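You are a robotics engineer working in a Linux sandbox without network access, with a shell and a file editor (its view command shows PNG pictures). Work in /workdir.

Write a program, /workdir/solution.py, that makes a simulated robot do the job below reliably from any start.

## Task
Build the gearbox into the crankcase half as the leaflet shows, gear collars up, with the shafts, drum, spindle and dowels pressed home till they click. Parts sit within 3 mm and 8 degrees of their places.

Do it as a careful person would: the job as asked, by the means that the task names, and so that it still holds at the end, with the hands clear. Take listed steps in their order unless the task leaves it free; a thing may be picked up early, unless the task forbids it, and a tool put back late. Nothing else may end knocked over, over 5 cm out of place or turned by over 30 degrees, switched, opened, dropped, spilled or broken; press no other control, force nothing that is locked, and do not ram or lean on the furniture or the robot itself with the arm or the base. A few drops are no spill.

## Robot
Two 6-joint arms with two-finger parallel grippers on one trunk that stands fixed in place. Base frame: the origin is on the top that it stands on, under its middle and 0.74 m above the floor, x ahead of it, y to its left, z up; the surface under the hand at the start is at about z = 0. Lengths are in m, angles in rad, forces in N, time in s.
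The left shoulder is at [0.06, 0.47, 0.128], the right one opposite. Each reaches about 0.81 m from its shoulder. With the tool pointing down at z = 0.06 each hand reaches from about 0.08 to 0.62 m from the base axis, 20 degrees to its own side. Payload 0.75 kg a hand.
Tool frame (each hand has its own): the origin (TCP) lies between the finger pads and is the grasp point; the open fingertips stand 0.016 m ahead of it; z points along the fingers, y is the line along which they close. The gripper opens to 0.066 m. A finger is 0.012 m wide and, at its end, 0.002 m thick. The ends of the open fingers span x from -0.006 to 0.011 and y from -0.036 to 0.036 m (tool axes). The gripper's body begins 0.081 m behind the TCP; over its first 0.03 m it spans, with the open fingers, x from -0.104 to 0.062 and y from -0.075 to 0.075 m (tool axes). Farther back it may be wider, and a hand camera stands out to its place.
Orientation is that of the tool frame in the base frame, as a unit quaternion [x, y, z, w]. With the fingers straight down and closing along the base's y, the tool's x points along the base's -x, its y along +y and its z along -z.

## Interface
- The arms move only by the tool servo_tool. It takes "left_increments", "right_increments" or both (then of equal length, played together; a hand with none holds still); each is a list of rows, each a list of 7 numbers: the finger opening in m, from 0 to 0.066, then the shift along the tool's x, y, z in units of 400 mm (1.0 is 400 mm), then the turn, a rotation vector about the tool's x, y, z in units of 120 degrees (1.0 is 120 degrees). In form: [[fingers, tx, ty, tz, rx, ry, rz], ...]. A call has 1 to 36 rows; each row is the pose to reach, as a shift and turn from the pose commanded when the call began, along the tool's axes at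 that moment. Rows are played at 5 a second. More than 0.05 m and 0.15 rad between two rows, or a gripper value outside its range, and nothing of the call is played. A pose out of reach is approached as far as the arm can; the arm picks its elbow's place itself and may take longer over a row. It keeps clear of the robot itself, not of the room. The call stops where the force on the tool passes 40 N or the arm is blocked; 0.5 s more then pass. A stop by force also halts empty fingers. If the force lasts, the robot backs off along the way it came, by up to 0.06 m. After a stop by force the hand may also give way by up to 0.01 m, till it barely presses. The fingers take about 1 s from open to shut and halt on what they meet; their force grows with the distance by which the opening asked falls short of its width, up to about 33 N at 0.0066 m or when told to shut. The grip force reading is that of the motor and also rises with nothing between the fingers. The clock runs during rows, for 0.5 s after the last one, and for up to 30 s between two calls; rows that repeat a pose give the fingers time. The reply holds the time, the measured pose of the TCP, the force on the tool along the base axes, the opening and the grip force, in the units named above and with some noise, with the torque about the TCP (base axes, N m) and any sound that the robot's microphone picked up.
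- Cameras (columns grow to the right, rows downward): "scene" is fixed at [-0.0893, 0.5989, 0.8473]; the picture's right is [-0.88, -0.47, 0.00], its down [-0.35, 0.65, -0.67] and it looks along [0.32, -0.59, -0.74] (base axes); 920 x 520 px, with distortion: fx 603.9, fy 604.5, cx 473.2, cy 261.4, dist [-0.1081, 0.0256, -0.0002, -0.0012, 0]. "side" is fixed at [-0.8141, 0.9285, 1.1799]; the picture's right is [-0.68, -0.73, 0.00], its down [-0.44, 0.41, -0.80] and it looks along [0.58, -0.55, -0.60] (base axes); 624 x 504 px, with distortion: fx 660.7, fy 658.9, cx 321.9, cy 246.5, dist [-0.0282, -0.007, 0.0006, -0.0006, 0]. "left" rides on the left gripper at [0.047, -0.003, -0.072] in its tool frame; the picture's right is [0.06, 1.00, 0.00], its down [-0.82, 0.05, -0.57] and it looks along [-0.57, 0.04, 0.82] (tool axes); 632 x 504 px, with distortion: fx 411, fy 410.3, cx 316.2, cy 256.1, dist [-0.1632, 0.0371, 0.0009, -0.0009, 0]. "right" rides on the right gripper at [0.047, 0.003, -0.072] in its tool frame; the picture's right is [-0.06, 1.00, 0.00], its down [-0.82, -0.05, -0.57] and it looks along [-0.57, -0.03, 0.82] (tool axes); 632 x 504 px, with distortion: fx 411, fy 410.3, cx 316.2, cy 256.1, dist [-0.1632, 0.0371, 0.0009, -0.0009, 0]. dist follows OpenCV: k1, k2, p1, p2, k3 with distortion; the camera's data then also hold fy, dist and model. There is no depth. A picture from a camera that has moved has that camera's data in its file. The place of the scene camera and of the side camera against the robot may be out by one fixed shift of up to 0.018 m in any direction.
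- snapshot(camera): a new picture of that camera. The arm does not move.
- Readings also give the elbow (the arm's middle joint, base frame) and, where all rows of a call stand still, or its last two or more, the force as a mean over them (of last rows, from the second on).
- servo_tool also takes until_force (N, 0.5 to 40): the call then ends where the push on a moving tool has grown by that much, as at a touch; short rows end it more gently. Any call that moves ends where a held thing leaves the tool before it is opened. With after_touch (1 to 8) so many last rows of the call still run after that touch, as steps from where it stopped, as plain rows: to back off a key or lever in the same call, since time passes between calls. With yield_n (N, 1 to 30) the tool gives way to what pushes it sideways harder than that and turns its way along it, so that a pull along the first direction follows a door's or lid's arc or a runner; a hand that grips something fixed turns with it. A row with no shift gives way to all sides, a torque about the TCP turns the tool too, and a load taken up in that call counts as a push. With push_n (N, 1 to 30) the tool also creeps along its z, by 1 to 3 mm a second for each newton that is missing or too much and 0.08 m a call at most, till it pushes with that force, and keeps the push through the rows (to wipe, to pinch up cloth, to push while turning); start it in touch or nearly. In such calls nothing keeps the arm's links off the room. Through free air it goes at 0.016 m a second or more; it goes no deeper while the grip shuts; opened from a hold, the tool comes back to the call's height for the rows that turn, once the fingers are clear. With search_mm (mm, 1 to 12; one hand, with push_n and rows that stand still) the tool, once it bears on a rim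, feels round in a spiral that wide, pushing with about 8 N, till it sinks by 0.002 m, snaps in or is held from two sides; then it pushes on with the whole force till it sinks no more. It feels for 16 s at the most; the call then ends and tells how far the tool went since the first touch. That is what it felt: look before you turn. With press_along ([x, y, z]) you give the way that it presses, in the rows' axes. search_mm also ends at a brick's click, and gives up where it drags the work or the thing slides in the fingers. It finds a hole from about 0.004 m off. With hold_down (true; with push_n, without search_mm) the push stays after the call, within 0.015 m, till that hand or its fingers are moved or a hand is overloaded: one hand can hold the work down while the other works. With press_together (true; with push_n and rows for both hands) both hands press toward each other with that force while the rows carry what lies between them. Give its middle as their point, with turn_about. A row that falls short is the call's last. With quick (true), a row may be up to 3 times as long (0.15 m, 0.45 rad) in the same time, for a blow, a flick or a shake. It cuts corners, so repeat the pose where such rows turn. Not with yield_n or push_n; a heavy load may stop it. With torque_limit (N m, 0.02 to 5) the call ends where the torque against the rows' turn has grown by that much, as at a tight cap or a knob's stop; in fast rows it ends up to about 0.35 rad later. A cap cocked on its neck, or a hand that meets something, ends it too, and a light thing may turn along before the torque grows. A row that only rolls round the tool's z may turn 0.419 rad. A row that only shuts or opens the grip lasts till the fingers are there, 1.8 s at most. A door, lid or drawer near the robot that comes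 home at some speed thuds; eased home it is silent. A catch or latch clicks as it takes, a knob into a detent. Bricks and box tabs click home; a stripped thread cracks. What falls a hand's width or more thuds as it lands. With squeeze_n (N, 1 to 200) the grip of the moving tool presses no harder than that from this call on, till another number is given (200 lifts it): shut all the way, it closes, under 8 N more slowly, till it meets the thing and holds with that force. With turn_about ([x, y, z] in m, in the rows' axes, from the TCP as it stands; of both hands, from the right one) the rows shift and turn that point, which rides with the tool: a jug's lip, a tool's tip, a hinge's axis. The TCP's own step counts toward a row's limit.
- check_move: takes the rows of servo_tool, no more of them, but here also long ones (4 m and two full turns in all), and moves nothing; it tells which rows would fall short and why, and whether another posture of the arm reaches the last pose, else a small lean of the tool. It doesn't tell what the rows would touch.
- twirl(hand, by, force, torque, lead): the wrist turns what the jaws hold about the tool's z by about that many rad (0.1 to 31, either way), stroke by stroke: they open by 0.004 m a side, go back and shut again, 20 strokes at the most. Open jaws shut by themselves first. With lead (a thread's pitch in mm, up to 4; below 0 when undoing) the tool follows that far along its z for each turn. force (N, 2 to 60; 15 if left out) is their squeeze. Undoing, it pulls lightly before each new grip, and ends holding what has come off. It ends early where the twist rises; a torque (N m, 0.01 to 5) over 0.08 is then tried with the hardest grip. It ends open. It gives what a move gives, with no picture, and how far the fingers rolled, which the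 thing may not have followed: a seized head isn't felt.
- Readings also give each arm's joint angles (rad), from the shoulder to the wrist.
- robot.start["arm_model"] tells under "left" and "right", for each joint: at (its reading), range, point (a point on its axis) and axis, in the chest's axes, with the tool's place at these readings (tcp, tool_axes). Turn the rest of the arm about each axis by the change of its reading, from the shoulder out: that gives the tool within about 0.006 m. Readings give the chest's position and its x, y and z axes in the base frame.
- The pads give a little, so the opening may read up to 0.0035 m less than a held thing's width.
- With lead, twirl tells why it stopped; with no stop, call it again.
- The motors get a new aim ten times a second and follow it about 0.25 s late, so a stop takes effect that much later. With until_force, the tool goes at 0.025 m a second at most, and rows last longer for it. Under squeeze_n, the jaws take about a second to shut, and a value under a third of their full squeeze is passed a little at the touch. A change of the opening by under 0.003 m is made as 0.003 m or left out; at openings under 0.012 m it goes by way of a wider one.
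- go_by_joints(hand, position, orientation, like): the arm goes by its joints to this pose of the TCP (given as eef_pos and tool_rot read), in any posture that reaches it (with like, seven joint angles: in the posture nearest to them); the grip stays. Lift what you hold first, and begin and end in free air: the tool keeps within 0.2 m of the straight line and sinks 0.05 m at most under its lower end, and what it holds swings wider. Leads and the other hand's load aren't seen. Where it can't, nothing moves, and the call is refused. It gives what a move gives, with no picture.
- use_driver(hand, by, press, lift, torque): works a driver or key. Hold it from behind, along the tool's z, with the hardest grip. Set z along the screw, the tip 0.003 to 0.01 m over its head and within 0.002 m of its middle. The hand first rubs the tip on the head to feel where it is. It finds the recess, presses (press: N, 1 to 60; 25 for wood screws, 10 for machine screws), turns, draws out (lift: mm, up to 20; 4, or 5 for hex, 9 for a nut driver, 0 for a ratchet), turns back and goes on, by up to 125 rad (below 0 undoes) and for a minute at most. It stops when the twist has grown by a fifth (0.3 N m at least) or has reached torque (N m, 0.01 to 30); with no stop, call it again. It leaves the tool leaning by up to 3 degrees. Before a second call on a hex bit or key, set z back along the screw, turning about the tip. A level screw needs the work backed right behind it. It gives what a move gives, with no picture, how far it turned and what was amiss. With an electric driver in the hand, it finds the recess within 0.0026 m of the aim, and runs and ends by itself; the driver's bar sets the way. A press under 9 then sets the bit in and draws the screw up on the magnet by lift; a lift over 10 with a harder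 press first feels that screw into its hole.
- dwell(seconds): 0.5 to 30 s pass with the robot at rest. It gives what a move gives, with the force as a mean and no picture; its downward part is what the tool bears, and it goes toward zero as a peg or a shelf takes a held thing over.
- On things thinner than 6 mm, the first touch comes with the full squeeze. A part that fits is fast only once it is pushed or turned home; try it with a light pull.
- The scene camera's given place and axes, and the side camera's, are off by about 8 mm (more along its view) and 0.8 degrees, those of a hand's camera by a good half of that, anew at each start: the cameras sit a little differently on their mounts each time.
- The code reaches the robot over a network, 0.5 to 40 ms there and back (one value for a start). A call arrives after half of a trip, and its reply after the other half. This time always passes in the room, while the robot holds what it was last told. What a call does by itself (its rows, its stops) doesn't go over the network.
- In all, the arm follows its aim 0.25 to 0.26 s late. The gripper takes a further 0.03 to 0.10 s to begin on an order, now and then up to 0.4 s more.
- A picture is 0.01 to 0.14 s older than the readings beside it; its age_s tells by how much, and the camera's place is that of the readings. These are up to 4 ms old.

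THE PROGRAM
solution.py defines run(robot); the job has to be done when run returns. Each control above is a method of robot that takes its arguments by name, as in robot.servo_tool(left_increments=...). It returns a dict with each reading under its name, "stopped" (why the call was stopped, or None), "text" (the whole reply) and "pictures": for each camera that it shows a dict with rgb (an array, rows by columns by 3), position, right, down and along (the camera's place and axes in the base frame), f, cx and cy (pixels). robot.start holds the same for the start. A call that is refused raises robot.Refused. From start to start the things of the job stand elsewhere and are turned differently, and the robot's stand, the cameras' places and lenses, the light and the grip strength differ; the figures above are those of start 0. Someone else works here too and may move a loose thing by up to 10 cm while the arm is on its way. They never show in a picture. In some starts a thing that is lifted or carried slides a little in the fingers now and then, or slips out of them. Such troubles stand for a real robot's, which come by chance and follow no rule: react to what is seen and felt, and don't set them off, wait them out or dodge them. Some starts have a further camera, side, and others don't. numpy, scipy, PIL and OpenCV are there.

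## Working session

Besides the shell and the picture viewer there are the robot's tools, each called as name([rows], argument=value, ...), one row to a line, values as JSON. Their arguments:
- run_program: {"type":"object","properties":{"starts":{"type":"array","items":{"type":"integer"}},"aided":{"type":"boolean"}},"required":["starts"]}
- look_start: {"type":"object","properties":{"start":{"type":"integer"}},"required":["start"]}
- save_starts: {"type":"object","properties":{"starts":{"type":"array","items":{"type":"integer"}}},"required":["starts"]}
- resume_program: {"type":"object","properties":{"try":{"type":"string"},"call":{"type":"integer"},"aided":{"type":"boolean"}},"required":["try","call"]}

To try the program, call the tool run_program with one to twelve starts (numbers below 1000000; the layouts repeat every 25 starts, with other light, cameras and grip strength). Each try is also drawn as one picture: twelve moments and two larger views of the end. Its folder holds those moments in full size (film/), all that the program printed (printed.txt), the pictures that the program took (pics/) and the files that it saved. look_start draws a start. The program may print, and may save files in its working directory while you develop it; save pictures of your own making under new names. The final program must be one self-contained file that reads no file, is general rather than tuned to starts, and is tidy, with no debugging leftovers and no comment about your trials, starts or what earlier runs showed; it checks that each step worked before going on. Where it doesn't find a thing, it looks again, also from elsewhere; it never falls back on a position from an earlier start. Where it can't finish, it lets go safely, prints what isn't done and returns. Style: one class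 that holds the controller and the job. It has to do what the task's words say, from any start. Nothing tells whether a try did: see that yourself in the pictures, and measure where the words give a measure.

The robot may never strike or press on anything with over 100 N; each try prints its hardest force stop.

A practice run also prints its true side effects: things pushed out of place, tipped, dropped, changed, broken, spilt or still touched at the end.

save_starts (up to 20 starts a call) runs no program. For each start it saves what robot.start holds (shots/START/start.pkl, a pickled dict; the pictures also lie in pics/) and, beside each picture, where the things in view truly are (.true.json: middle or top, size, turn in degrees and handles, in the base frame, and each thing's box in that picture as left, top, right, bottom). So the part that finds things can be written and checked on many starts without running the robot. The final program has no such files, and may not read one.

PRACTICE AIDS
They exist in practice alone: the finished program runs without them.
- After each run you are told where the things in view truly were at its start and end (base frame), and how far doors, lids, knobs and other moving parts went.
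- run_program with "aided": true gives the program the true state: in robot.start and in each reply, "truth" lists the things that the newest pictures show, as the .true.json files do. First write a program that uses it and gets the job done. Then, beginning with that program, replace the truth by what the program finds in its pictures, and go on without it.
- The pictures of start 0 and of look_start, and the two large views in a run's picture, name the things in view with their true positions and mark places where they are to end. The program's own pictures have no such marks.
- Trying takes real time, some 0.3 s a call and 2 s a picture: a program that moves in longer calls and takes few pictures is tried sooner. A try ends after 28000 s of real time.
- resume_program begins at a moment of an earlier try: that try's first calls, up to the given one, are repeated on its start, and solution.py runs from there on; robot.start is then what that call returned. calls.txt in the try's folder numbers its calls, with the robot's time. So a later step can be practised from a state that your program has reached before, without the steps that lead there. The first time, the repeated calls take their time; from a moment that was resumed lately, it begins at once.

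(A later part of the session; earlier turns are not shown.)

```bash
cd /workdir; sed -n 1,420p gearbox.py
```

```text
"""Builds the gearbox into the crankcase half, in the leaflet's order.

Lengths are in millimetres, angles in radians, and poses are 4 x 4 matrices in the base frame.
"""
from contextlib import suppress
from itertools import product
from types import SimpleNamespace as Record

import cv2
import numpy as np
from scipy.ndimage import map_coordinates
from scipy.optimize import least_squares, linear_sum_assignment
from scipy.spatial import KDTree

DEG = np.pi / 180
X, Y, Z = np.eye(3)


# ---------------------------------------------------------------- poses

def shift(x=0.0, y=0.0, z=0.0):
    pose = np.eye(4)
    pose[:3, 3] = x, y, z
    return pose


def turn(rotation_vector):
    pose = np.eye(4)
    pose[:3, :3] = cv2.Rodrigues(np.asarray(rotation_vector, float))[0]
    return pose


def motion(twist):
    """The pose for a shift and a rotation vector."""
    pose = turn(twist[3:])
    pose[:3, 3] = twist[:3]
    return pose


def twist_of(pose):
    rotation = pose[:3, :3]
    axis = np.array([rotation[2, 1] - rotation[1, 2], rotation[0, 2] - rotation[2, 0],
                     rotation[1, 0] - rotation[0, 1]]) / 2
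    sine, cosine = np.linalg.norm(axis), (np.trace(rotation) - 1) / 2
    if cosine < -0.99:
        return np.r_[pose[:3, 3], cv2.Rodrigues(rotation)[0].ravel()]
    return np.r_[pose[:3, 3], axis * (np.arctan2(sine, cosine) / max(sine, 1e-12))]


def inverse(pose):
    result = np.eye(4)
    result[:3, :3] = pose[:3, :3].T
    result[:3, 3] = -pose[:3, 3] @ pose[:3, :3]
    return result


def carry(pose, points):
    return np.asarray(points, float) @ pose[:3, :3].T + pose[:3, 3]


def unit(vectors):
    return vectors / np.maximum(np.linalg.norm(vectors, axis=-1, keepdims=True), 1e-12)


def pointing_down(heading=0.0, lean=0.0):
    """The tool's attitude; with a lean above zero the fingertips lead along the heading."""
    return turn(Z * heading) @ turn(Y * (np.pi - lean))


# ---------------------------------------------------------------- the arms

SIDE = {"left": -1, "right": 1}
OTHER = {"left": "right", "right": "left"}
SHOULDER = {"left": np.array([60.0, 470.0, 127.9]), "right": np.array([60.0, -470.0, 127.9])}
UPPER_ARM, FOREARM, WRIST_TO_TCP = np.array([59.5, 0.0, 300.0]), 300.0, 199.7
JOINT_RANGE = np.array([[-3.05, -1.81, 0.30, -3.05, 0.20, -3.05], [1.34, 1.22, 3.10, 3.05, 2.19, 3.05]])
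KEEP_OUT = np.array([[60.0, 470.0, 10.0, 140.0], [60.0, -470.0, 10.0, 140.0], [0.0, 0.0, 30.0, 90.0]])
JOINT_PLAY = np.array([3.8, 1.2, 1.2, 1.5, 1.4, 4.0]) * 1e-3
JOINT_PLAY_BY_LOAD = np.array([0.0, 1.25, 1.3, 0.0, 0.0, 0.0]) * 1e-3
JOINT_SAG = np.array([0.0, 2.4, 2.6, 6.0, 2.0, 0.0]) * 1e-3
JOINT_STIFFNESS = np.array([70.0, 200.0, 220.0, 45.0, 75.0, 24.0])
CAMERA_MOUNT = {"left": motion(np.r_[47.0, -3.4, -71.3, np.array([-28.04, -26.46, 83.54]) * DEG]),
                "right": motion(np.r_[46.9, 2.5, -71.7, np.array([-26.82, -28.52, 90.14]) * DEG])}


def arm_chain(hand, joints):
    """The tool's pose, and a point on each joint's axis with that axis."""
    axes = np.array([Z * SIDE[hand], Y, Y, Z * SIDE[hand], Y, Z * SIDE[hand]])
    links = (SHOULDER[hand], np.zeros(3), UPPER_ARM, Z * FOREARM, np.zeros(3), np.zeros(3))
    pose, points, directions = np.eye(4), [], []
    for link, axis, angle in zip(links, axes, joints):
        pose = pose @ motion(np.r_[link, axis * angle])
        points.append(pose[:3, 3])
        directions.append(pose[:3, :3] @ axis)
    return pose @ shift(z=WRIST_TO_TCP), np.array(points), np.array(directions)


def arm_joints(hand, pose):
    """The elbow-up joint angles for a tool pose; a pose out of reach gives a stretched elbow."""
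    wrist = pose[:3, 3] - WRIST_TO_TCP * pose[:3, 2] - SHOULDER[hand]
    upper, crook = np.linalg.norm(UPPER_ARM), np.arctan2(UPPER_ARM[0], UPPER_ARM[2])
    bearing = np.arctan2(wrist[1], wrist[0])
    bend = np.arccos(np.clip((wrist @ wrist - upper ** 2 - FOREARM ** 2) / (2 * upper * FOREARM), -1, 1))
    pitch = (np.arctan2(np.hypot(wrist[0], wrist[1]), wrist[2])
             - np.arctan2(FOREARM * np.sin(bend), upper + FOREARM * np.cos(bend)))
    rest = (turn(Z * bearing) @ turn(Y * (pitch + bend))).T @ pose
    side = SIDE[hand]
    return np.array([bearing * side, pitch - crook, bend + crook, np.arctan2(rest[1, 2], rest[0, 2]) * side,
                     np.arccos(np.clip(rest[2, 2], -1, 1)), np.arctan2(rest[2, 1], -rest[2, 0]) * side])


def within_reach(hand, pose):
    """The pose, drawn toward the shoulder at its own height if it lies too far out."""
    wrist = pose[:3, 3] - WRIST_TO_TCP * pose[:3, 2] - SHOULDER[hand]
    spread = np.hypot(wrist[0], wrist[1])
    excess = max(0.0, 1 - np.sqrt(max(598 ** 2 - wrist[2] ** 2, 1.0)) / spread)
    return shift(*(-excess * wrist[:2])) @ pose


def joint_margin(joints):
    """How far the joints are from their limits, and the upper arm from leaning out over the stand's side."""
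    return min((joints - JOINT_RANGE[0]).min(), (JOINT_RANGE[1] - joints).min(),
               0.19 + np.sin(joints[1]) * np.sin(joints[0]))


def sag_and_play(hand, joints):
    """How far the arm's weight turns each joint, and how far a motor must lead its joint to overcome friction."""
    tool, points, axes = arm_chain(hand, joints)
    torque = np.zeros(6)
    for mass, centre, carried_by in ((0.8, 0.3 * points[1] + 0.7 * points[2], 2),
                                     (0.9, 0.5 * (points[2] + points[3]), 3),
                                     (0.9, carry(tool, [-10, 0, -125]), 6)):
        lever = centre - points[:carried_by]
        torque[:carried_by] += 9.81e-3 * mass * (lever[:, 0] * axes[:carried_by, 1] - lever[:, 1] * axes[:carried_by, 0])
    return JOINT_SAG * torque, JOINT_PLAY + JOINT_PLAY_BY_LOAD * abs(torque)


# ---------------------------------------------------------------- shapes

def disc(radius, bottom, top, x=0.0, y=0.0):
    """A solid is an upright prism: centre, yaw, half length, half width, corner radius, bottom, top."""
    return x, y, 0.0, 0.0, 0.0, radius, bottom, top


def block(start, end, width, bottom, top):
    (x, y), (dx, dy) = np.add(start, end) / 2, np.subtract(end, start)
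    return x, y, np.arctan2(dy, dx), np.hypot(dx, dy) / 2, width / 2, 0.0, bottom, top


def wall(corners, width, bottom, top):
    return [block(start, end, width, bottom, top) for start, end in zip(corners, corners[1:])]


def distances(solids, points):
    """The signed distance from each point to the nearest of the solids."""
    x, y, yaw, length, width, radius, bottom, top = np.asarray(solids, np.float32).T
    points = np.asarray(points, np.float32)
    dx, dy = points[..., :1] - x, points[..., 1:2] - y
    along = abs(dx * np.cos(yaw) + dy * np.sin(yaw)) - length
    across = abs(dy * np.cos(yaw) - dx * np.sin(yaw)) - width
    flat = np.hypot(np.maximum(along, 0), np.maximum(across, 0)) + np.minimum(np.maximum(along, across), 0) - radius
    tall = np.maximum(points[..., 2:] - top, bottom - points[..., 2:])
    return (np.hypot(np.maximum(flat, 0), np.maximum(tall, 0)) + np.minimum(np.maximum(flat, tall), 0)).min(-1)


def outline(solid, spacing):
    """Points round a solid's footprint, and their outward normals."""
    x, y, yaw, length, width, radius = solid[:6]
    if radius:
        angles = np.linspace(0, 2 * np.pi, int(2 * np.pi * radius / spacing) + 4, endpoint=False)
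        normals = np.c_[np.cos(angles), np.sin(angles), 0 * angles]
        return [x, y, 0] + radius * normals, normals
    corners = np.array([[1, 1, 0], [-1, 1, 0], [-1, -1, 0], [1, -1, 0]]) * [length, width, 0]
    sides = [np.linspace(a, b, int(np.linalg.norm(b - a) / spacing) + 1, endpoint=False)
             for a, b in zip(corners, np.roll(corners, -1, 0))]
    normals = np.concatenate([np.tile(normal, (len(side), 1)) for side, normal in zip(sides, (Y, -X, -Y, X))])
    return carry(shift(x, y) @ turn(Z * yaw), np.concatenate(sides)), carry(turn(Z * yaw), normals)


def skin(solids, spacing):
    """Points on the sides of the solids."""
    return np.concatenate([outline(solid, spacing)[0] + Z * height for solid in solids
                           for height in np.linspace(solid[6], solid[7], int((solid[7] - solid[6]) / spacing) + 2)])


def finger_slice(z):
    """The finger's extent along the tool's x and, from its pad outward, along y."""
    sections = np.array([[-72, -30, 24, 8, 30], [-50, -33, 29, 7, 27], [-20, -20, 18, 3.5, 18],
                         [0, -11, 13, 1, 10], [16, -4.5, 9.5, 0, 2.5]])
    return [np.interp(z, sections[:, 0], column) for column in sections[:, 1:].T]


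def finger_skin():
    slices = []
    for z in (16, 13, 10, 6, 2, -2, -7, -12, -18, -25, -32, -40, -48, -56, -64, -72):
        back, front, inner, outer = finger_slice(z)
        middle = (inner + outer) / 2
        slices.append(outline(block((back, middle), (front, middle), outer - inner, z, z), 4.5 - z / 16)[0] + Z * z)
    return np.concatenate(slices)


FINGER = finger_skin()
FINGER_FACE = np.array([[x, 0, z] for z in np.arange(-24, 16.1, 1.0) for x in np.linspace(*finger_slice(z)[:2], 12)])
HAND_BODY = np.concatenate([
    skin([block((-38, 0), (30, 0), 158, -108, -71), block((20, 0), (64, 0), 26, -125, -68),
          block((-122, 0), (-45, 0), 58, -150, -87), block((-18, 0), (10, 0), 130, -72, -71),
          block((-100, 0), (-65, 0), 20, -88, -87)], 13),
    skin([block((-52, 0), (32, 0), 76, -235, -110)], 24)])


def hand_skin(*openings):
    finger = np.concatenate([FINGER + Y * opening / 2 for opening in openings])
    return np.concatenate([finger, finger * [1, -1, 1], HAND_BODY])


def pinch_pose(x, y, low, high, attitude):
    """The tool pose whose pads reach down to `low` and, up to `high`, are centred on the place."""
    face = carry(attitude, FINGER_FACE)
    lowest = face[:, 2].min()
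    centre = face[face[:, 2] <= lowest + high - low].mean(0)
    return shift(x - centre[0], y - centre[1], low - lowest) @ attitude


# ---------------------------------------------------------------- the parts

UNSEEN, BENCH, RED, STEEL, BROWN, YELLOW = range(6)


def model(kind, colour, solids, profiles=(), body=None, bore=0.0, tipped=None):
    """A part as it stands when built in, with its origin on its axis at its foot.

    `solids` are what it bumps with. In a picture it shows its `profiles` and the upright edges of its `body`,
    which can be seen through within the radius `bore`. When tipped over, it may look like another model.
    """
    points = skin(solids, 6)
    corners = [np.concatenate([outline(solid, 3)[0] + Z * height for height in solid[6:]]) for solid in solids]
    return Record(kind=kind, colour=colour, solids=np.array(solids), skin=points, corners=corners, profiles=profiles,
                  body=np.array(body or solids), bore=bore, tipped=tipped, middle=((points.min(0) + points.max(0)) / 2).round(),
                  height=max(solid[7] for solid in solids), radius=max(solid[5] for solid in solids))


def rings(*circles, centre=(0, 0)):
    """Profiles for radii and heights. A profile is a closed line of corners, anticlockwise, with its bottom and top."""
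    angles = np.linspace(0, 2 * np.pi, 41)
    return [(centre + radius * np.c_[np.cos(angles), np.sin(angles)], height, height) for radius, height in circles]


def rectangle(length, width, bottom, top):
    return np.array([(1, 1), (-1, 1), (-1, -1), (1, -1), (1, 1)]) * [length / 2, width / 2], bottom, top


def tipped_gear(radius, *collar):
    """A gear as it shows from its side or from below."""
    solids = [disc(radius + 1.8, 0, 10), *collar]
    return model("gear", STEEL, solids, rings((7.6, 0), (7.6, solids[-1][7]), *((solid[5], z) for solid in solids for z in solid[6:])))


def gear(diameter, height):
    radius, collar = diameter / 2, disc(12, 10, height)
    grooves = [(radius - inset, 10) for inset in (3.0, 4.2) if radius > 17]
    profiles = rings((7.6, height), (12, height), (12, 10), (radius + 1.8, 10), *grooves)
    return model("gear", STEEL, [disc(radius, 0, 10), collar], profiles, [collar], tipped=tipped_gear(radius, collar))


def shaft(colour, solids, circles):
    return model("shaft", colour, [disc(6, 0, 11.5), *solids], rings((5.9, 0), *circles))


PRONG = [(47, 14.7), (39, 14.7), (30.5, 11), (25.5, 3)]
FORK_SIDE = np.array([(28.7, 3), (31.5, 9), (38, 12.7), (47.8, 12.8), (47.8, 16.8), (40.5, 17.2), (36, 16.3),
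                      (29, 12.2), (24.5, 6), (6, 6)])
FORK_PROFILE = np.r_[FORK_SIDE[::-1] * [1, -1], FORK_SIDE], 0, 4
PINION_TEETH = [(radius, (18 * tooth + flank) * DEG) for tooth in range(21)
                for radius, flank in ((13.3, -5.8), (16.4, -2.5), (16.4, 2.5), (13.3, 5.8))][:81]
PINION_PROFILE = np.array([(radius * np.cos(angle), radius * np.sin(angle)) for radius, angle in PINION_TEETH]), 10, 10
SHAFT_TIP = [disc(6.7, 78, 85), disc(5.6, 86.5, 89)]
MODELS = {
    "mainshaft": shaft(STEEL, [disc(10.1, 11.5, 27.5), disc(7.3, 27.5, 78), *SHAFT_TIP],
                       [(10.1, 21.5), (10.1, 27.5), (6.7, 78), (5, 89)]),
    "countershaft": shaft(STEEL, [disc(7.3, 11.5, 78), *SHAFT_TIP], [(7.2, 11.5), (6.7, 78), (5, 89)]),
    "kick spindle": shaft(BROWN, [disc(12.2, 11.5, 15), disc(7.5, 15, 102.5), disc(5.5, 102.5, 104.5)],
                          [(12.2, 11.5), (12, 15), (7.5, 15), (7.5, 102.5), (5.5, 104.5)]),
    "largest countershaft gear": gear(58, 16),
    "large countershaft gear": gear(52, 16),
    "small countershaft gear": gear(46, 16),
    "smallest countershaft gear": gear(37, 13),
    "small mainshaft gear": gear(26, 16),
    "medium mainshaft gear": gear(32, 16),
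    "large mainshaft gear": gear(42, 13),
    "kick pinion": model("gear", BROWN, [disc(14.5, 0, 10)], [*rings((7.6, 10)), PINION_PROFILE], [disc(12.6, 0, 10)],
                         tipped=tipped_gear(14.5)),
    "shift fork": model("fork", YELLOW, [disc(8, 0, 16), block((5, 0), (27, 0), 11.5, 0, 4), *wall(PRONG, 4.3, 0, 4),
                                           *wall(np.multiply(PRONG, [1, -1]), 4.3, 0, 4)],
                        [*rings((5.3, 16), (8, 16), (8, 0), (5.3, 0)), FORK_PROFILE], [disc(8, 0, 16)]),
    "thrust washer": model("washer", STEEL, [disc(13, 0, 2)], rings((7.7, 2), (13, 2), (13, 0))),
    "shift drum": model("drum", STEEL, [disc(6, 0, 12), disc(15, 12, 68), disc(6, 68, 80)],
                        rings((5, 0), (6, 1), (6, 12), (15, 12.5), (15, 67.5), (6, 68), (6, 79), (5, 80)),
                        [disc(6, 1, 12), disc(15, 12.5, 67.5), disc(6, 68, 79)]),
    "oil strainer": model("strainer", STEEL, [block((-18, 0), (18, 0), 5, 0, 34)], [rectangle(36, 5, 0, 34)]),
    "case dowel": model("dowel", STEEL, [disc(5, 0, 24)], rings((3.4, 0), (4, 0), (5, 1), (5, 23), (4, 24), (3.4, 24)),
                        [disc(5, 1, 23)], 3.5)}

MAIN, COUNTER, RAIL, SPINDLE, DRUM = (0, 0), (0, -40), (35.7, -20), (-23.7, -77.8), (63, -20)
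DOWELS = (-50, 72), (52, -94)


def stage(name, place, seat, entry, drops=(0,), yaw=0.0):
    """A part's place in the case, the heights of its foot when seated and when entering, and where it may be let go."""
    return Record(name=name, seat=shift(*place, seat) @ turn(Z * yaw * DEG), entry=entry, drops=drops)


STAGES = (
    stage("countershaft", COUNTER, 28.5, 40, (0, 3)), stage("mainshaft", MAIN, 28.5, 40, (0, 3)),
    stage("largest countershaft gear", COUNTER, 40, 117.5, (0, 8, 16)),
    stage("small mainshaft gear", MAIN, 56, 117.5, (0, 8)), stage("large countershaft gear", COUNTER, 56, 117.5, (0, 8)),
    stage("shift fork", RAIL, 66, 106.5, yaw=-150.7),
    stage("medium mainshaft gear", MAIN, 72, 117.5, (0, 8)), stage("small countershaft gear", COUNTER, 72, 117.5, (0, 8)),
    stage("shift fork", RAIL, 82, 106.5, yaw=150.7),
    stage("large mainshaft gear", MAIN, 88, 117.5, (0, 6)), stage("smallest countershaft gear", COUNTER, 88, 117.5, (0, 6)),
    stage("thrust washer", MAIN, 101, 117.5, (1, 4)), stage("thrust washer", COUNTER, 101, 117.5, (1, 4)),
    stage("kick spindle", SPINDLE, 28.5, 40, (0, 3)), stage("shift drum", DRUM, 28.5, 40, (0, 3)),
    stage("kick pinion", SPINDLE, 45, 133, (0, 8, 16, 26)), stage("oil strainer", (-43, 22), 27, 44, (0, 5), 90),
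    stage("case dowel", DOWELS[0], 45, 55, (0, 2, 4)), stage("case dowel", DOWELS[1], 45, 55, (0, 2, 4)))
PRESSED = ("shaft", "drum", "dowel")
# For each kind of part: the depth at which it is surely in, and the forces that feel it in.
ENTRY = {"shaft": (5, (4, 7, 10)), "drum": (5, (4, 7, 10)), "dowel": (5.8, (4, 6, 8)), "fork": (7, (4, 7, 9)),
         "strainer": (5, (3, 5, 7)), "gear": (8, (2, 4, 5)), "washer": (7, (1, 2, 3))}

RIM = [(-59, -75), (-60, 0), (-56, 50), (-47, 85), (-30, 106), (0, 114), (30, 108), (48, 90), (55, 60), (63, 30),
       (82, 5), (87, -20), (81, -55), (62, -86), (35, -100), (-10, -111), (-40, -104), (-54, -92), (-59, -75)]
CASE = [block((-80, -2.5), (110, -2.5), 265, 0, 8), block((-55, -5), (50, -5), 190, 0, 22), *wall(RIM, 9, 0, 54),
        disc(19.5, 0, 40, *MAIN), disc(19.5, 0, 40, *COUNTER), disc(33.5, 0, 39, 6, 72), disc(12, 0, 40, *SPINDLE),
        disc(12, 0, 40, *DRUM), *(disc(10, 0, 55, *place) for place in DOWELS), disc(7, 0, 66, *RAIL), disc(5, 0, 106.5, *RAIL),
        block((-43.2, 0), (-43.2, 8), 13, 0, 44), block((-43.2, 36), (-43.2, 44), 13, 0, 44),
        *(disc(7, 0, 54, *lug) for lug in ((-62, 33), (-62, -77), (-12, -113), (75, -58), (87, 2), (55, 72), (42, 101), (-14, 114))),
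        *(disc(8, 0, 15, x, y) for x in (-68, 98) for y in (-123, 118))]
ROBOT = [disc(54, 0, 65), disc(42, 0, 130), disc(28, 0, 260, -20),
         *(disc(radius, 0, top, *SHOULDER[hand][:2]) for hand in SIDE for radius, top in ((108, 16), (72, 90), (64, 200)))]
RACKS = (
    Record(length=213, width=46, ribs=[],
           slots=(("mainshaft", shift(-80.5, 0, 6)), ("countershaft", shift(-30.5, 0, 6)), ("kick spindle", shift(79.5, 0, 6)))),
    Record(length=136, width=90, ribs=[block((-29, 11), (-29, 43), 7, 0, 24), block((27, 11), (27, 43), 7, 0, 24),
                                       block((14, -21), (60, -21), 18, 0, 24)],
           slots=(("thrust washer", shift(-29, 27, 24)), ("thrust washer", shift(27, 27, 24)), ("oil strainer", shift(37, -21, 16)))))
RACK_TOP = 16.0


# ---------------------------------------------------------------- pictures

def project(view, points):
    local = carry(inverse(view.camera), points)
    depth = np.maximum(local[..., 2], 1.0)
    x, y = np.clip(local[..., 0] / depth, -1.4, 1.4), np.clip(local[..., 1] / depth, -1.4, 1.4)
    k1, k2, p1, p2 = view.distortion[:4]
    r2 = x * x + y * y
    gain = 1 + k1 * r2 + k2 * r2 * r2
    bent = np.stack([x * gain + 2 * p1 * x * y + p2 * (r2 + 2 * x * x),
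                     y * gain + p1 * (r2 + 2 * y * y) + 2 * p2 * x * y], -1)
    return bent * view.focal + view.centre


def sight_lines(view, pixels):
    matrix = np.array([[view.focal[0], 0, view.centre[0]], [0, view.focal[1], view.centre[1]], [0, 0, 1]])
    flat = cv2.undistortPointsIter(np.asarray(pixels, float).reshape(-1, 1, 2), matrix, view.distortion,
                                   None, None, (cv2.TERM_CRITERIA_COUNT, 12, 0)).reshape(-1, 2)
    return np.c_[flat, np.ones(len(flat))] @ view.camera[:3, :3].T


def onto_level(view, pixels, height):
    lines, eye = sight_lines(view, pixels), view.camera[:3, 3]
    return eye + lines * ((height - eye[2]) / np.minimum(lines[:, 2], -1e-3))[:, None]


def sample(image, pixels):
    return map_coordinates(image, [pixels[..., 1], pixels[..., 0]], order=1, mode="nearest")


def colour_channels(rgb):
    red, green, blue = cv2.split(cv2.GaussianBlur(rgb.astype(np.float32), (0, 0), 0.7))
    return {"light": np.log((red + green + blue) / 3 + 8), "red": 2 * (red - green) / (red + green + 16),
            "blue": 2 * (blue - red) / (blue + red + 16)}


def finger_mask(view):
    mask = np.zeros(view.rgb.shape[:2], np.uint8)
    camera = Record(**{**vars(view), "camera": inverse(view.tool) @ view.camera})
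    for side in (1, -1):
        finger = (FINGER[FINGER[:, 2] > -58] + Y * (view.width / 2 - 0.3)) * [1, side, 1]
        cv2.fillConvexPoly(mask, cv2.convexHull(project(camera, finger).astype(np.int32)), 1)
    return cv2.dilate(mask, np.ones((5, 5), np.uint8)) > 0


def edge_field(view):
    """Edge strength and direction at each pixel, as a complex number of twice the normal's angle."""
    if not hasattr(view, "edges"):
        field = 0
        for name, gain in (("light", 1.0), ("red", 1.3), ("blue", 1.6)):
            smooth = cv2.GaussianBlur(view.channels[name], (0, 0), 0.5 if name == "light" else 0.9)
            field = field + (gain / 8 * (cv2.Sobel(smooth, -1, 1, 0) + 1j * cv2.Sobel(smooth, -1, 0, 1))) ** 2
        view.hidden = finger_mask(view)
        view.edges = np.where(view.hidden, 0, field).astype(np.complex64)
    return view.edges


def visible_edges(view, shape, pose, spacing):
    """Points on the part's edges that the camera can see, in the part's frame, with their picture normals."""
    eye, points, tangents = carry(inverse(pose), view.camera[:3, 3]), [], []
    shape = shape.tipped if pose[2, 2] < 0.7 and shape.tipped else shape
    for solid in shape.body:
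        x, y, _, _, _, radius, bottom, top = solid
        if radius:
            tangent = np.arccos(min(1.0, radius / np.hypot(eye[0] - x, eye[1] - y)))
            angles = np.arctan2(eye[1] - y, eye[0] - x) + np.array([-tangent, tangent])
            posts = np.c_[x + radius * np.cos(angles), y + radius * np.sin(angles), [0, 0]]
        else:
            posts = outline(solid, np.inf)[0]
        heights = np.arange(bottom + spacing, top - spacing / 2, spacing)[:, None] if top - bottom > 2.5 else np.zeros((0, 1))
        points += [post + heights * Z for post in posts]
        tangents += [np.tile(Z, (len(posts) * len(heights), 1))]
    for corners, bottom, top in shape.profiles:
```

```bash
cd /workdir; sed -n 420,800p gearbox.py
```

```text
    for corners, bottom, top in shape.profiles:
        lengths = np.r_[0, np.cumsum(np.linalg.norm(np.diff(corners, axis=0), axis=1))]
        marks = np.linspace(0.2, lengths[-1] - 0.2, int(lengths[-1] / spacing) + 8)
        rim, before, after = (np.c_[np.interp(at, lengths, corners[:, 0]), np.interp(at, lengths, corners[:, 1]), 0 * at]
                              for at in (marks, marks - 0.2, marks + 0.2))
        directions = unit(after - before)
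        facing = (((eye - rim) * np.cross(directions, Z)).sum(1) > 0) & (bottom < top)
        near, far = (top, bottom) if eye[2] > bottom else (bottom, top)
        points += [rim + Z * near, rim[facing] + Z * far]
        tangents += [directions, directions[facing]]
    points, tangents = np.concatenate(points), np.concatenate(tangents)
    rays = points[:, None] + unit(eye - points)[:, None] * np.geomspace(1.2, 90, 16)[:, None]
    clear = ((distances(shape.body, rays) > -0.12) | (np.hypot(rays[..., 0], rays[..., 1]) < shape.bore)).all(1)
    points, tangents = points[clear], tangents[clear]
    pixels = project(view, carry(pose, points))
    along = unit(project(view, carry(pose, points + 0.1 * tangents)) - pixels)
    edge_field(view)
    shown = (pixels > 4).all(1) & (pixels < np.array(view.rgb.shape[1::-1]) - 5).all(1)
    shown[shown] = ~view.hidden[tuple(pixels[shown].round().astype(int).T[::-1])]
    return points[shown], np.c_[along[:, 1], -along[:, 0]][shown]


def edge_match(view, pixels, normals):
    """How well the picture has an edge with these normals at these pixels, from -1 to 1, and its strength."""
    field = sample(edge_field(view), pixels)
    strength = (field * (normals[..., 0] - 1j * normals[..., 1]) ** 2).real
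    return strength / (abs(field) + 0.025 ** 2), np.sqrt(np.maximum(strength, 0))


def fit_part(views, shape, pose, freedom):
    """Fits a part's edges to pictures, from a pose that may be off by a few of `freedom`'s twists.

    The twists are in the part's frame. Gives the pose and the share of its edges that were found;
    edge points that crowd together in a picture count as one.
    """
    spacing = max(0.7, min(np.linalg.norm(view.camera[:3, 3] - pose[:3, 3]) for view in views) / 130)

    def linearised(weights):
        moved = pose @ motion(weights @ freedom)
        for view in views:
            points, normals = visible_edges(view, shape, moved, spacing)
            pixels = project(view, carry(moved, points))
            slopes = np.stack([project(view, carry(pose @ motion(weights @ freedom + 0.05 * twist), points)) - pixels
                               for twist in freedom], -1) / 0.05
            yield view, pixels, normals, slopes, 1 / KDTree(pixels).query_ball_point(pixels, 1.7, return_length=True)

    def refine(weights, reaches):
        for reach in reaches:
            rows, misses, trust, count = [], [], [], 0
            for view, pixels, normals, slopes, shares in linearised(weights):
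                steps = np.arange(-reach - 0.5, reach + 0.6, 0.5)
                match, strength = edge_match(view, pixels[:, None] + steps[:, None] * normals[:, None], normals[:, None])
                middle = strength[:, 1:-1]
                peaks = (middle >= strength[:, :-2]) & (middle > strength[:, 2:]) & (match[:, 1:-1] > 0.3)
                merit = peaks * np.sqrt(middle) * match[:, 1:-1] / (1 + (steps[1:-1] / reach) ** 2)
                best, each = merit.argmax(1) + 1, np.arange(len(pixels))
                before, peak, after = (strength[each, best + k] for k in (-1, 0, 1))
                misses.append(steps[best] + 0.25 * (before - after) / np.minimum(before - 2 * peak + after, -1e-9))
                trust.append(np.where(merit.max(1) > 0, match[each, best] * shares, 0))
                count += shares.sum()
                rows.append(np.einsum("nak,na->nk", slopes, normals))
            rows, misses, trust = map(np.concatenate, (rows, misses, trust))
            misses, step = np.where(trust > 0, misses, 0), np.zeros(len(freedom))
            for _ in range(4):
                weight = 0.3 * trust / (1 + ((misses - rows @ step) / (0.4 + reach / 5)) ** 2)
                step = np.linalg.solve(rows.T * weight @ rows + np.eye(len(freedom)), rows.T * weight @ misses - weights)
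            weights = weights + step
        found = (trust * np.exp(-(misses - rows @ step) ** 2 / 2)).sum() / max(count, expected, 40)
        return found - 0.002 * weights @ weights, weights, found

    trials = np.random.default_rng(0).normal(size=(2500, len(freedom)))
    scores, expected = -0.004 * (trials ** 2).sum(1), 0
    for view, pixels, normals, slopes, shares in linearised(np.zeros(len(freedom))):
        some, expected = slice(None, None, len(pixels) // 120 + 1), expected + shares.sum()
        field = edge_field(view) / (abs(edge_field(view)) + 0.025 ** 2)
        field = cv2.GaussianBlur(field.real, (0, 0), 1.5) + 1j * cv2.GaussianBlur(field.imag, (0, 0), 1.5)
        spots = (pixels[some] + np.einsum("nak,tk->tna", slopes[some], trials)).round().astype(int)
        values = field[spots[..., 1].clip(0, field.shape[0] - 1), spots[..., 0].clip(0, field.shape[1] - 1)]
        scores += (values @ (normals[some, 0] - 1j * normals[some, 1]) ** 2).real / max(values.shape[1], 30) / len(views)
    starts = [np.zeros(len(freedom))]
    for _ in range(3):
        starts.append(trials[scores.argmax()])
        scores -= 0.1 * (np.linalg.norm((trials - starts[-1]) @ (freedom * [1, 1, 1, 15, 15, 15]), axis=1) < spacing * 2)
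    _, weights, _ = max((refine(start, (4, 3, 2)) for start in starts), key=lambda result: result[0])
    _, weights, found = refine(weights, (2, 2))
    return pose @ motion(weights @ freedom), found


def freedoms(pose, frame, shifts, turns):
    """Twists of a part at `pose`, along and about the axes of another frame, of the sizes given."""
    local = inverse(pose) @ frame
    axes, origin = local[:3, :3].T, local[:3, 3]
    twists = [np.r_[axis * size, 0, 0, 0] for axis, size in zip(axes, shifts)]
    twists += [np.r_[np.cross(origin, axis), axis] * size * DEG for axis, size in zip(axes, turns)]
    return np.array([twist for twist in twists if twist.any()])


# ---------------------------------------------------------------- finding things

CELL = 2.0
GRID = np.stack(np.meshgrid(np.arange(-80, 820, CELL), np.arange(-620, 620, CELL), [0.0], indexing="ij"), -1)[:, :, 0]
WORK_AREA = (abs(GRID[..., 0] - 370) < 370) & (abs(GRID[..., 1]) < 540)
SURVEY = ((520, 0), (330, 160), (130, 110), (150, 320), (350, 350), (480, 190), (600, 340),
          (130, -90), (320, -190), (160, -290), (350, -390), (480, -210), (600, -350))


def tints(view):
    """The colour of each pixel, judged against the grey of the fingers."""
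    if not hasattr(view, "tints"):
        edge_field(view)
        blue, red = (view.channels[name] - np.median(view.channels[name][view.hidden]) for name in ("blue", "red"))
        glare = view.channels["light"] > np.log(222)
        bench = ((blue > 0.16) & ~view.hidden & ~glare).astype(np.float32)
        level = (cv2.blur(blue * bench, (121, 121)) + 0.02 * 0.28) / (cv2.blur(bench, (121, 121)) + 0.02)
        view.tints = np.select([view.hidden, glare, blue > level - 0.13, red > 0.66, blue > -0.3, red > -0.34 * blue],
                               [UNSEEN, STEEL, BENCH, RED, STEEL, BROWN], YELLOW).astype(np.uint8)
    return view.tints


def tints_at(view, points):
    pixels = project(view, points).astype(np.float32)
    return cv2.remap(tints(view), pixels[..., 0], pixels[..., 1], cv2.INTER_NEAREST)


def chart(views, heights):
    """For each cell of the grid at these heights, the share of each colour in what the views show of it."""
    points, votes = GRID + Z * np.asarray(heights)[..., None], np.zeros((6, *GRID.shape[:2]), np.float32)
    for view in views:
        lines = view.camera[:3, 3] - points
        steepness = lines[..., 2] / np.linalg.norm(lines, axis=-1)
        votes += (tints_at(view, points) == np.arange(6)[:, None, None]) * (steepness > 0.45) * steepness ** 4
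    return votes / np.maximum(votes[BENCH:].sum(0), 1e-9)


def patches(mask, width):
    """The cells of each connected patch that is at least so wide, as points."""
    size = int(width / CELL)
    kernel = cv2.getStructuringElement(cv2.MORPH_ELLIPSE, (size, size))
    count, labels = cv2.connectedComponents(cv2.morphologyEx(mask.astype(np.uint8), cv2.MORPH_OPEN, kernel))
    return [GRID[labels == label] for label in range(1, count)]


def widened(mask, margin):
    size = 2 * int(margin / CELL) + 1
    return cv2.dilate(np.uint8(mask), cv2.getStructuringElement(cv2.MORPH_ELLIPSE, (size, size))) > 0


def cells_near(point, radius):
    return np.hypot(GRID[..., 0] - point[0], GRID[..., 1] - point[1]) < radius


def cells_of(points):
    """The rows and the columns of the grid under these points."""
    return tuple(np.clip(((points - GRID[0, 0])[..., axis] / CELL).round().astype(np.int32), 0, GRID.shape[axis] - 1) for axis in (0, 1))


def relief(things):
    """How high these things reach over each cell of the grid, by what they cover low down."""
    hulls, heights = [], np.zeros(GRID.shape[:2], np.float32)
    for thing in things:
        for solid in thing.solids:
            rim = outline(solid, 8)[0]
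            hulls.append(carry(thing.pose, np.r_[rim + Z * solid[6], rim + Z * min(solid[7], solid[6] + 110)]))
    for hull in sorted(hulls, key=lambda points: points[:, 2].max()):
        cv2.fillConvexPoly(heights, cv2.convexHull(np.c_[cells_of(hull)[::-1]]), hull[:, 2].max())
    return heights


def settled(shape, pose, ground):
    """The pose in which a part comes to rest on the ground's relief, propped up where that is uneven."""
    middle, slopes = carry(pose, shape.middle), np.array(list(product(np.arange(-0.48, 0.5, 0.04), repeat=2)))
    points = carry(pose, shape.skin)
    gaps = points[:, 2] - ground[cells_of(points)]
    drops = (gaps + slopes @ (points - middle)[:, :2].T).min(1)
    best = np.argmax(drops - 2 * np.linalg.norm(slopes, axis=1))
    return shift(*middle - Z * drops[best]) @ turn(np.cross(np.r_[slopes[best], 0], Z)) @ shift(*-middle) @ pose


def bounding_box(points):
    """The middle of the smallest rectangle round the points, the angle of its long side, and its sides."""
    centre, sides, angle = cv2.minAreaRect(points[:, :2].astype(np.float32))
    return np.r_[centre, 0], (angle + 90 * (sides[0] < sides[1])) * DEG, max(sides) + CELL, min(sides) + CELL


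def best_views(views, centre, radius, count=2):
    """The views that show a place most fully, most closely and against the barest ground."""
    around = (np.asarray(centre) + outline(disc(radius, 0, 0), radius / 6)[0])[None]

    def merit(view):
        colours, line = tints_at(view, around), view.camera[:3, 3] - centre
        clear = np.mean((colours == BENCH) | (colours == RED))
        return np.mean(colours != UNSEEN) ** 5 * (0.2 + clear) * line[2] ** 3 / (line @ line) ** 2

    ranked = sorted(((merit(view), index) for index, view in enumerate(views)), reverse=True)[:count]
    return [views[index] for value, index in ranked if value >= 0.5 * ranked[0][0]]


def match_silhouette(view, shape, pose, reach):
    """Slides a part over the bench to where its silhouette fits a picture best; gives the fit, to 1, and the pose."""
    scale = view.focal[0] / np.linalg.norm(view.camera[:3, 3] - pose[:3, 3])
    band, reach = int(3 * scale) + 1, int(reach * scale) + 1
    hulls = [project(view, carry(pose, points)) for points in shape.corners]
    corner = np.floor(np.concatenate(hulls).min(0)).astype(int) - band
    size = np.minimum(np.ceil(np.concatenate(hulls).max(0)).astype(int) + band - corner, 700)
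    inside = np.zeros(size[::-1], np.uint8)
    for hull in hulls:
        cv2.fillConvexPoly(inside, cv2.convexHull((hull - corner).round().astype(np.int32)), 1)
    kernel = cv2.getStructuringElement(cv2.MORPH_ELLIPSE, (2 * band + 1, 2 * band + 1))
    core, outside = cv2.erode(inside, kernel), cv2.dilate(inside, kernel) - inside
    lining = inside - core + 0.25 * core
    colours = cv2.warpAffine(tints(view), np.c_[np.eye(2), reach - corner], tuple(size + 2 * reach), flags=cv2.INTER_NEAREST)
    own = cv2.morphologyEx(np.uint8(colours == shape.colour), cv2.MORPH_CLOSE, kernel) > 0
    bare = ((colours == BENCH) | (colours == RED)) & ~own
    scores = (cv2.matchTemplate((own + 0.4 * (colours > RED) * ~own).astype(np.float32), np.float32(lining / lining.sum()), cv2.TM_CCORR)
              + cv2.matchTemplate((bare + 0.5 * ~bare * ~own).astype(np.float32), np.float32(outside / outside.sum()), cv2.TM_CCORR) - 1)
    _, score, _, spot = cv2.minMaxLoc(scores)
    centre = carry(pose, shape.middle)
    moved = onto_level(view, project(view, centre) + spot - reach, centre[2])[0]
    return score, shift(*(moved - centre)) @ pose


def teeth_fit(views, shape, pose):
    """How toothed a gear's face looks at this model's radius, against the radius where it looks most so."""
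    radii, angles, ripple = np.arange(10, 33, 0.25), np.linspace(0, 2 * np.pi, 360), 0
    points = carry(pose, radii[:, None, None] * np.c_[np.cos(angles), np.sin(angles), 0 * angles] + Z * 10 * (pose[2, 2] > 0))
    for view in views:
        light = sample(view.channels["light"], project(view, points))
        ripple = ripple + np.median(abs(light[:, 3:] - light[:, :-3]), axis=1)
    ripple = np.convolve(ripple, np.ones(9), "same")
    return np.interp(shape.radius + 0.2, radii, ripple) / ripple.max()


def end_for_end(shape, pose):
    return pose @ shift(z=shape.height) @ turn(X * np.pi)


def drum_by_grooves(views, pose):
    """The drum's pose, turned end for end if its grooves say so: the foot's half has two wide plain bands."""
    heights, evidence = np.arange(15, 65.1, 0.5), 0.0
    plain = 1.0 * ((heights < 19.5) | (abs(heights - 35.5) < 3))
    for view in views:
        eye = carry(inverse(pose), view.camera[:3, 3])
        angles = np.arctan2(eye[1], eye[0]) + np.linspace(-0.9, 0.9, 25)
        points = 15 * np.c_[np.cos(angles), np.sin(angles), 0 * angles][:, None] + heights[:, None] * Z
        evidence += sample(view.channels["light"], project(view, carry(pose, points))).mean(0) @ (plain - plain[::-1])
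    return pose if evidence > 0 else end_for_end(MODELS["shift drum"], pose)


def grounded(shape, attitude):
    """A part in this attitude, touching the bench with its middle over the origin."""
    centre = carry(attitude, shape.middle)
    return shift(-centre[0], -centre[1], -carry(attitude, np.concatenate(shape.corners))[:, 2].min()) @ attitude


def levelled(shape, pose):
    """A part set flat on the bench with its middle over the origin, turned as little as may be from its pose."""
    axis, upright = pose[:3, 2], abs(pose[2, 2]) > 0.7
    normal = np.cross(axis, Z * np.sign(axis[2]) if upright else unit(axis * [1, 1, 0]))
    return grounded(shape, turn(unit(normal) * np.arcsin(np.linalg.norm(normal))) @ pose)


def righted(shape, pose):
    """How to set a part down so that it is nearer to standing as it is built in.

    A gear that is upside down goes on its rim first, and a fork on its prongs, from where it topples upright.
    """
    if shape.kind in PRESSED:
        return levelled(shape, pose)
    return grounded(shape, turn(Y * (pose[2, 2] < -0.7) * (65 if shape.kind == "fork" else 90) * DEG))


def look_alikes(shape, pose, fallen):
    """The poses of a resting part that have much the same silhouette."""
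    if shape.kind == "strainer":
        return [pose, pose @ shift(*shape.middle) @ turn(Y * 90 * DEG) @ shift(*-shape.middle)]
    lopsided = shape.kind == "shaft" or fallen and shape.kind in ("gear", "fork") and shape.colour != BROWN
    return [pose, end_for_end(shape, pose)][:1 + lopsided]


def resting_poses(shape, fallen=False):
    """The ways in which a part can lie on the bench with its middle over the origin."""
    spins = [turn(Z * angle) for angle in np.arange(0, 360 if shape.kind in ("shaft", "fork", "strainer") else 180, 15) * DEG]
    on_side = turn(Y * 90 * DEG) @ turn(Z * 90 * DEG)
    if shape.kind == "fork":
        ways = [np.eye(4)] + [on_side @ turn(Z * roll * DEG) for roll in (13, 167) if fallen]
    elif shape.kind in ("gear", "washer"):
        return [np.eye(4)] + [spin @ grounded(shape, on_side) for spin in spins if fallen and shape.kind == "gear"]
    else:
        ways = [on_side]
    return [spin @ grounded(shape, way) for way in ways for spin in spins]


# ---------------------------------------------------------------- the case

CASE_CIRCLES = (
    (0, 0, 40, 12.85, "red", -1), (0, 0, 40, 9.2, "red", 1), (0, -40, 40, 12.85, "red", -1), (0, -40, 40, 9.2, "red", 1),
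    (6, 72, 38.3, 21.4, "red", -1), (6, 72, 38.3, 15.5, "red", 1), (0, 0, 40, 19.2, "light", -1),
    (0, -40, 40, 19.2, "light", -1), (6, 72, 38.3, 33.3, "light", -1), (-23.7, -77.9, 40, 12.1, "light", -1),
    (63, -20, 40, 12.1, "light", -1), (-50, 72, 55, 9.8, "light", -1), (52, -94, 55, 9.8, "light", -1))
CASE_RINGS = [*(ring for x, y, z, radius, _, _ in CASE_CIRCLES for ring in rings((radius, z), centre=(x, y))),
              *(ring for place in (MAIN, COUNTER, SPINDLE, DRUM) for ring in rings((6.2, 39.8), centre=place)),
              *(ring for place in DOWELS for ring in rings((4.8, 54.6), centre=place)), *rings((5, 106.4), centre=RAIL)]
PLATE = np.array([[-80.0, -135.0], [110.0, -135.0], [110.0, 130.0], [-80.0, 130.0]])
PLATE_TOP = 8.0


def case_edges(eye):
    """Edge samples of the case for an eye in its frame: points, outward normals, channels, signs."""
    angles = np.linspace(0, 2 * np.pi, 48, endpoint=False)
    spokes = np.c_[np.cos(angles), np.sin(angles), 0 * angles]
    groups = [(np.array([x, y, z]) + radius * spokes, spokes, channel, sign)
              for x, y, z, radius, channel, sign in CASE_CIRCLES]
    for start, end in zip(PLATE, np.roll(PLATE, -1, 0)):
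        outward = unit(np.array([end[1] - start[1], start[0] - end[0], 0]))
        height = 0.0 if (eye[:2] - start) @ outward[:2] > 0 else PLATE_TOP
        groups.append((np.linspace([*start, height], [*end, height], 32)[1:-1], np.tile(outward, (30, 1)), "red", -1))
    return (np.concatenate([group[0] for group in groups]), np.concatenate([group[1] for group in groups]),
            np.concatenate([[group[2]] * len(group[0]) for group in groups]),
            np.concatenate([[group[3]] * len(group[0]) for group in groups]))


def find_seals(view):
    """A rough pose of the case from the red seals of its two small bearings, or None."""
    contours, nesting = cv2.findContours((view.channels["red"] > 0.45).astype(np.uint8),
                                         cv2.RETR_CCOMP, cv2.CHAIN_APPROX_NONE)
    seals = []
    for hole, links in zip(contours, nesting[0] if contours else ()):
        if links[3] < 0 or len(hole) < 24 or not 0.25 < cv2.contourArea(hole) / cv2.contourArea(contours[links[3]]) < 0.75:
            continue
        rim = onto_level(view, contours[links[3]][:, 0], 40)[:, :2]
        centre = np.linalg.lstsq(np.c_[2 * rim, np.ones(len(rim))], (rim ** 2).sum(1), rcond=None)[0][:2]
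        radii = np.linalg.norm(rim - centre, axis=1)
        if 9 < radii.mean() < 17 and radii.std() < 0.1 * radii.mean() and centre[0] < 520:
            seals.append(centre)
    if len(seals) != 2:
        return None
    counter, main = sorted(seals, key=lambda centre: centre[1])
    step = main - counter
    if not 30 < np.linalg.norm(step) < 50:
        return None
    eye = view.camera[:3, 3]
    origin = eye + (np.r_[main, 40] - eye) * 40 / np.linalg.norm(step)
    return shift(*origin) @ turn(Z * np.arctan2(-step[0], step[1])) @ shift(z=-40)


def fit_case(view, pose):
    """Fits the case's edges from a rough pose; gives the pose and its covariance, or None."""
    for reach, count in ((4, 192), (8, 288), (8, None), (6, None), (4, None), (3, None), (2, None), (2, None)):
        points, normals, channels, signs = (item[:count] for item in case_edges(carry(inverse(pose), view.camera[:3, 3])))
        pixels = project(view, carry(pose, points))
        along = unit(project(view, carry(pose, points + 0.1 * np.cross(Z, normals))) - pixels)
        across = np.c_[along[:, 1], -along[:, 0]]
        across *= np.sign(((project(view, carry(pose, points + 0.1 * normals)) - pixels) * across).sum(1))[:, None]
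        steps = np.arange(-reach - 1, reach + 1.1, 0.5)
        lines = pixels[:, None] + steps[:, None] * across[:, None]
        profile = np.where((channels == "red")[:, None], sample(view.channels["red"], lines) / 2,
                           sample(view.channels["light"], lines))
        slope = (profile[:, 2:] - profile[:, :-2]) * signs[:, None]
        best = np.clip(slope.argmax(1), 1, slope.shape[1] - 2)
        before, peak, after = (slope[np.arange(len(best)), best + k] for k in (-1, 0, 1))
        offset = steps[1:-1][best] + 0.25 * (before - after) / np.minimum(before - 2 * peak + after, -1e-9)
        good = ((peak > 0.04) & (peak >= before) & (peak >= after) & (pixels > 3).all(1)
                & (pixels < np.array(view.rgb.shape[1::-1]) - 4).all(1))
        found = (pixels + offset[:, None] * across)[good]

        def misfit(twist):
            moved = project(view, carry(pose @ motion(twist * [1, 1, 1, .01, .01, .01]), points[good]))
            return np.r_[((moved - found) * across[good]).sum(1), 0.05 * twist]

        fit = least_squares(misfit, np.zeros(6), loss="cauchy", f_scale=max(0.3, reach / 6), max_nfev=12)
        pose = pose @ motion(fit.x * [1, 1, 1, .01, .01, .01])
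    close = abs(fit.fun) < 0.5
    if close.sum() < 300 or np.median(abs(fit.fun)) > 0.42:
        return None
    jacobian = fit.jac[close] / [1, 1, 1, .01, .01, .01]
    return pose, np.linalg.inv(jacobian.T @ jacobian)


def likeliest_offset(misses, sight):
    """Where an opening most likely lies from its estimate, after touches that missed it.
```

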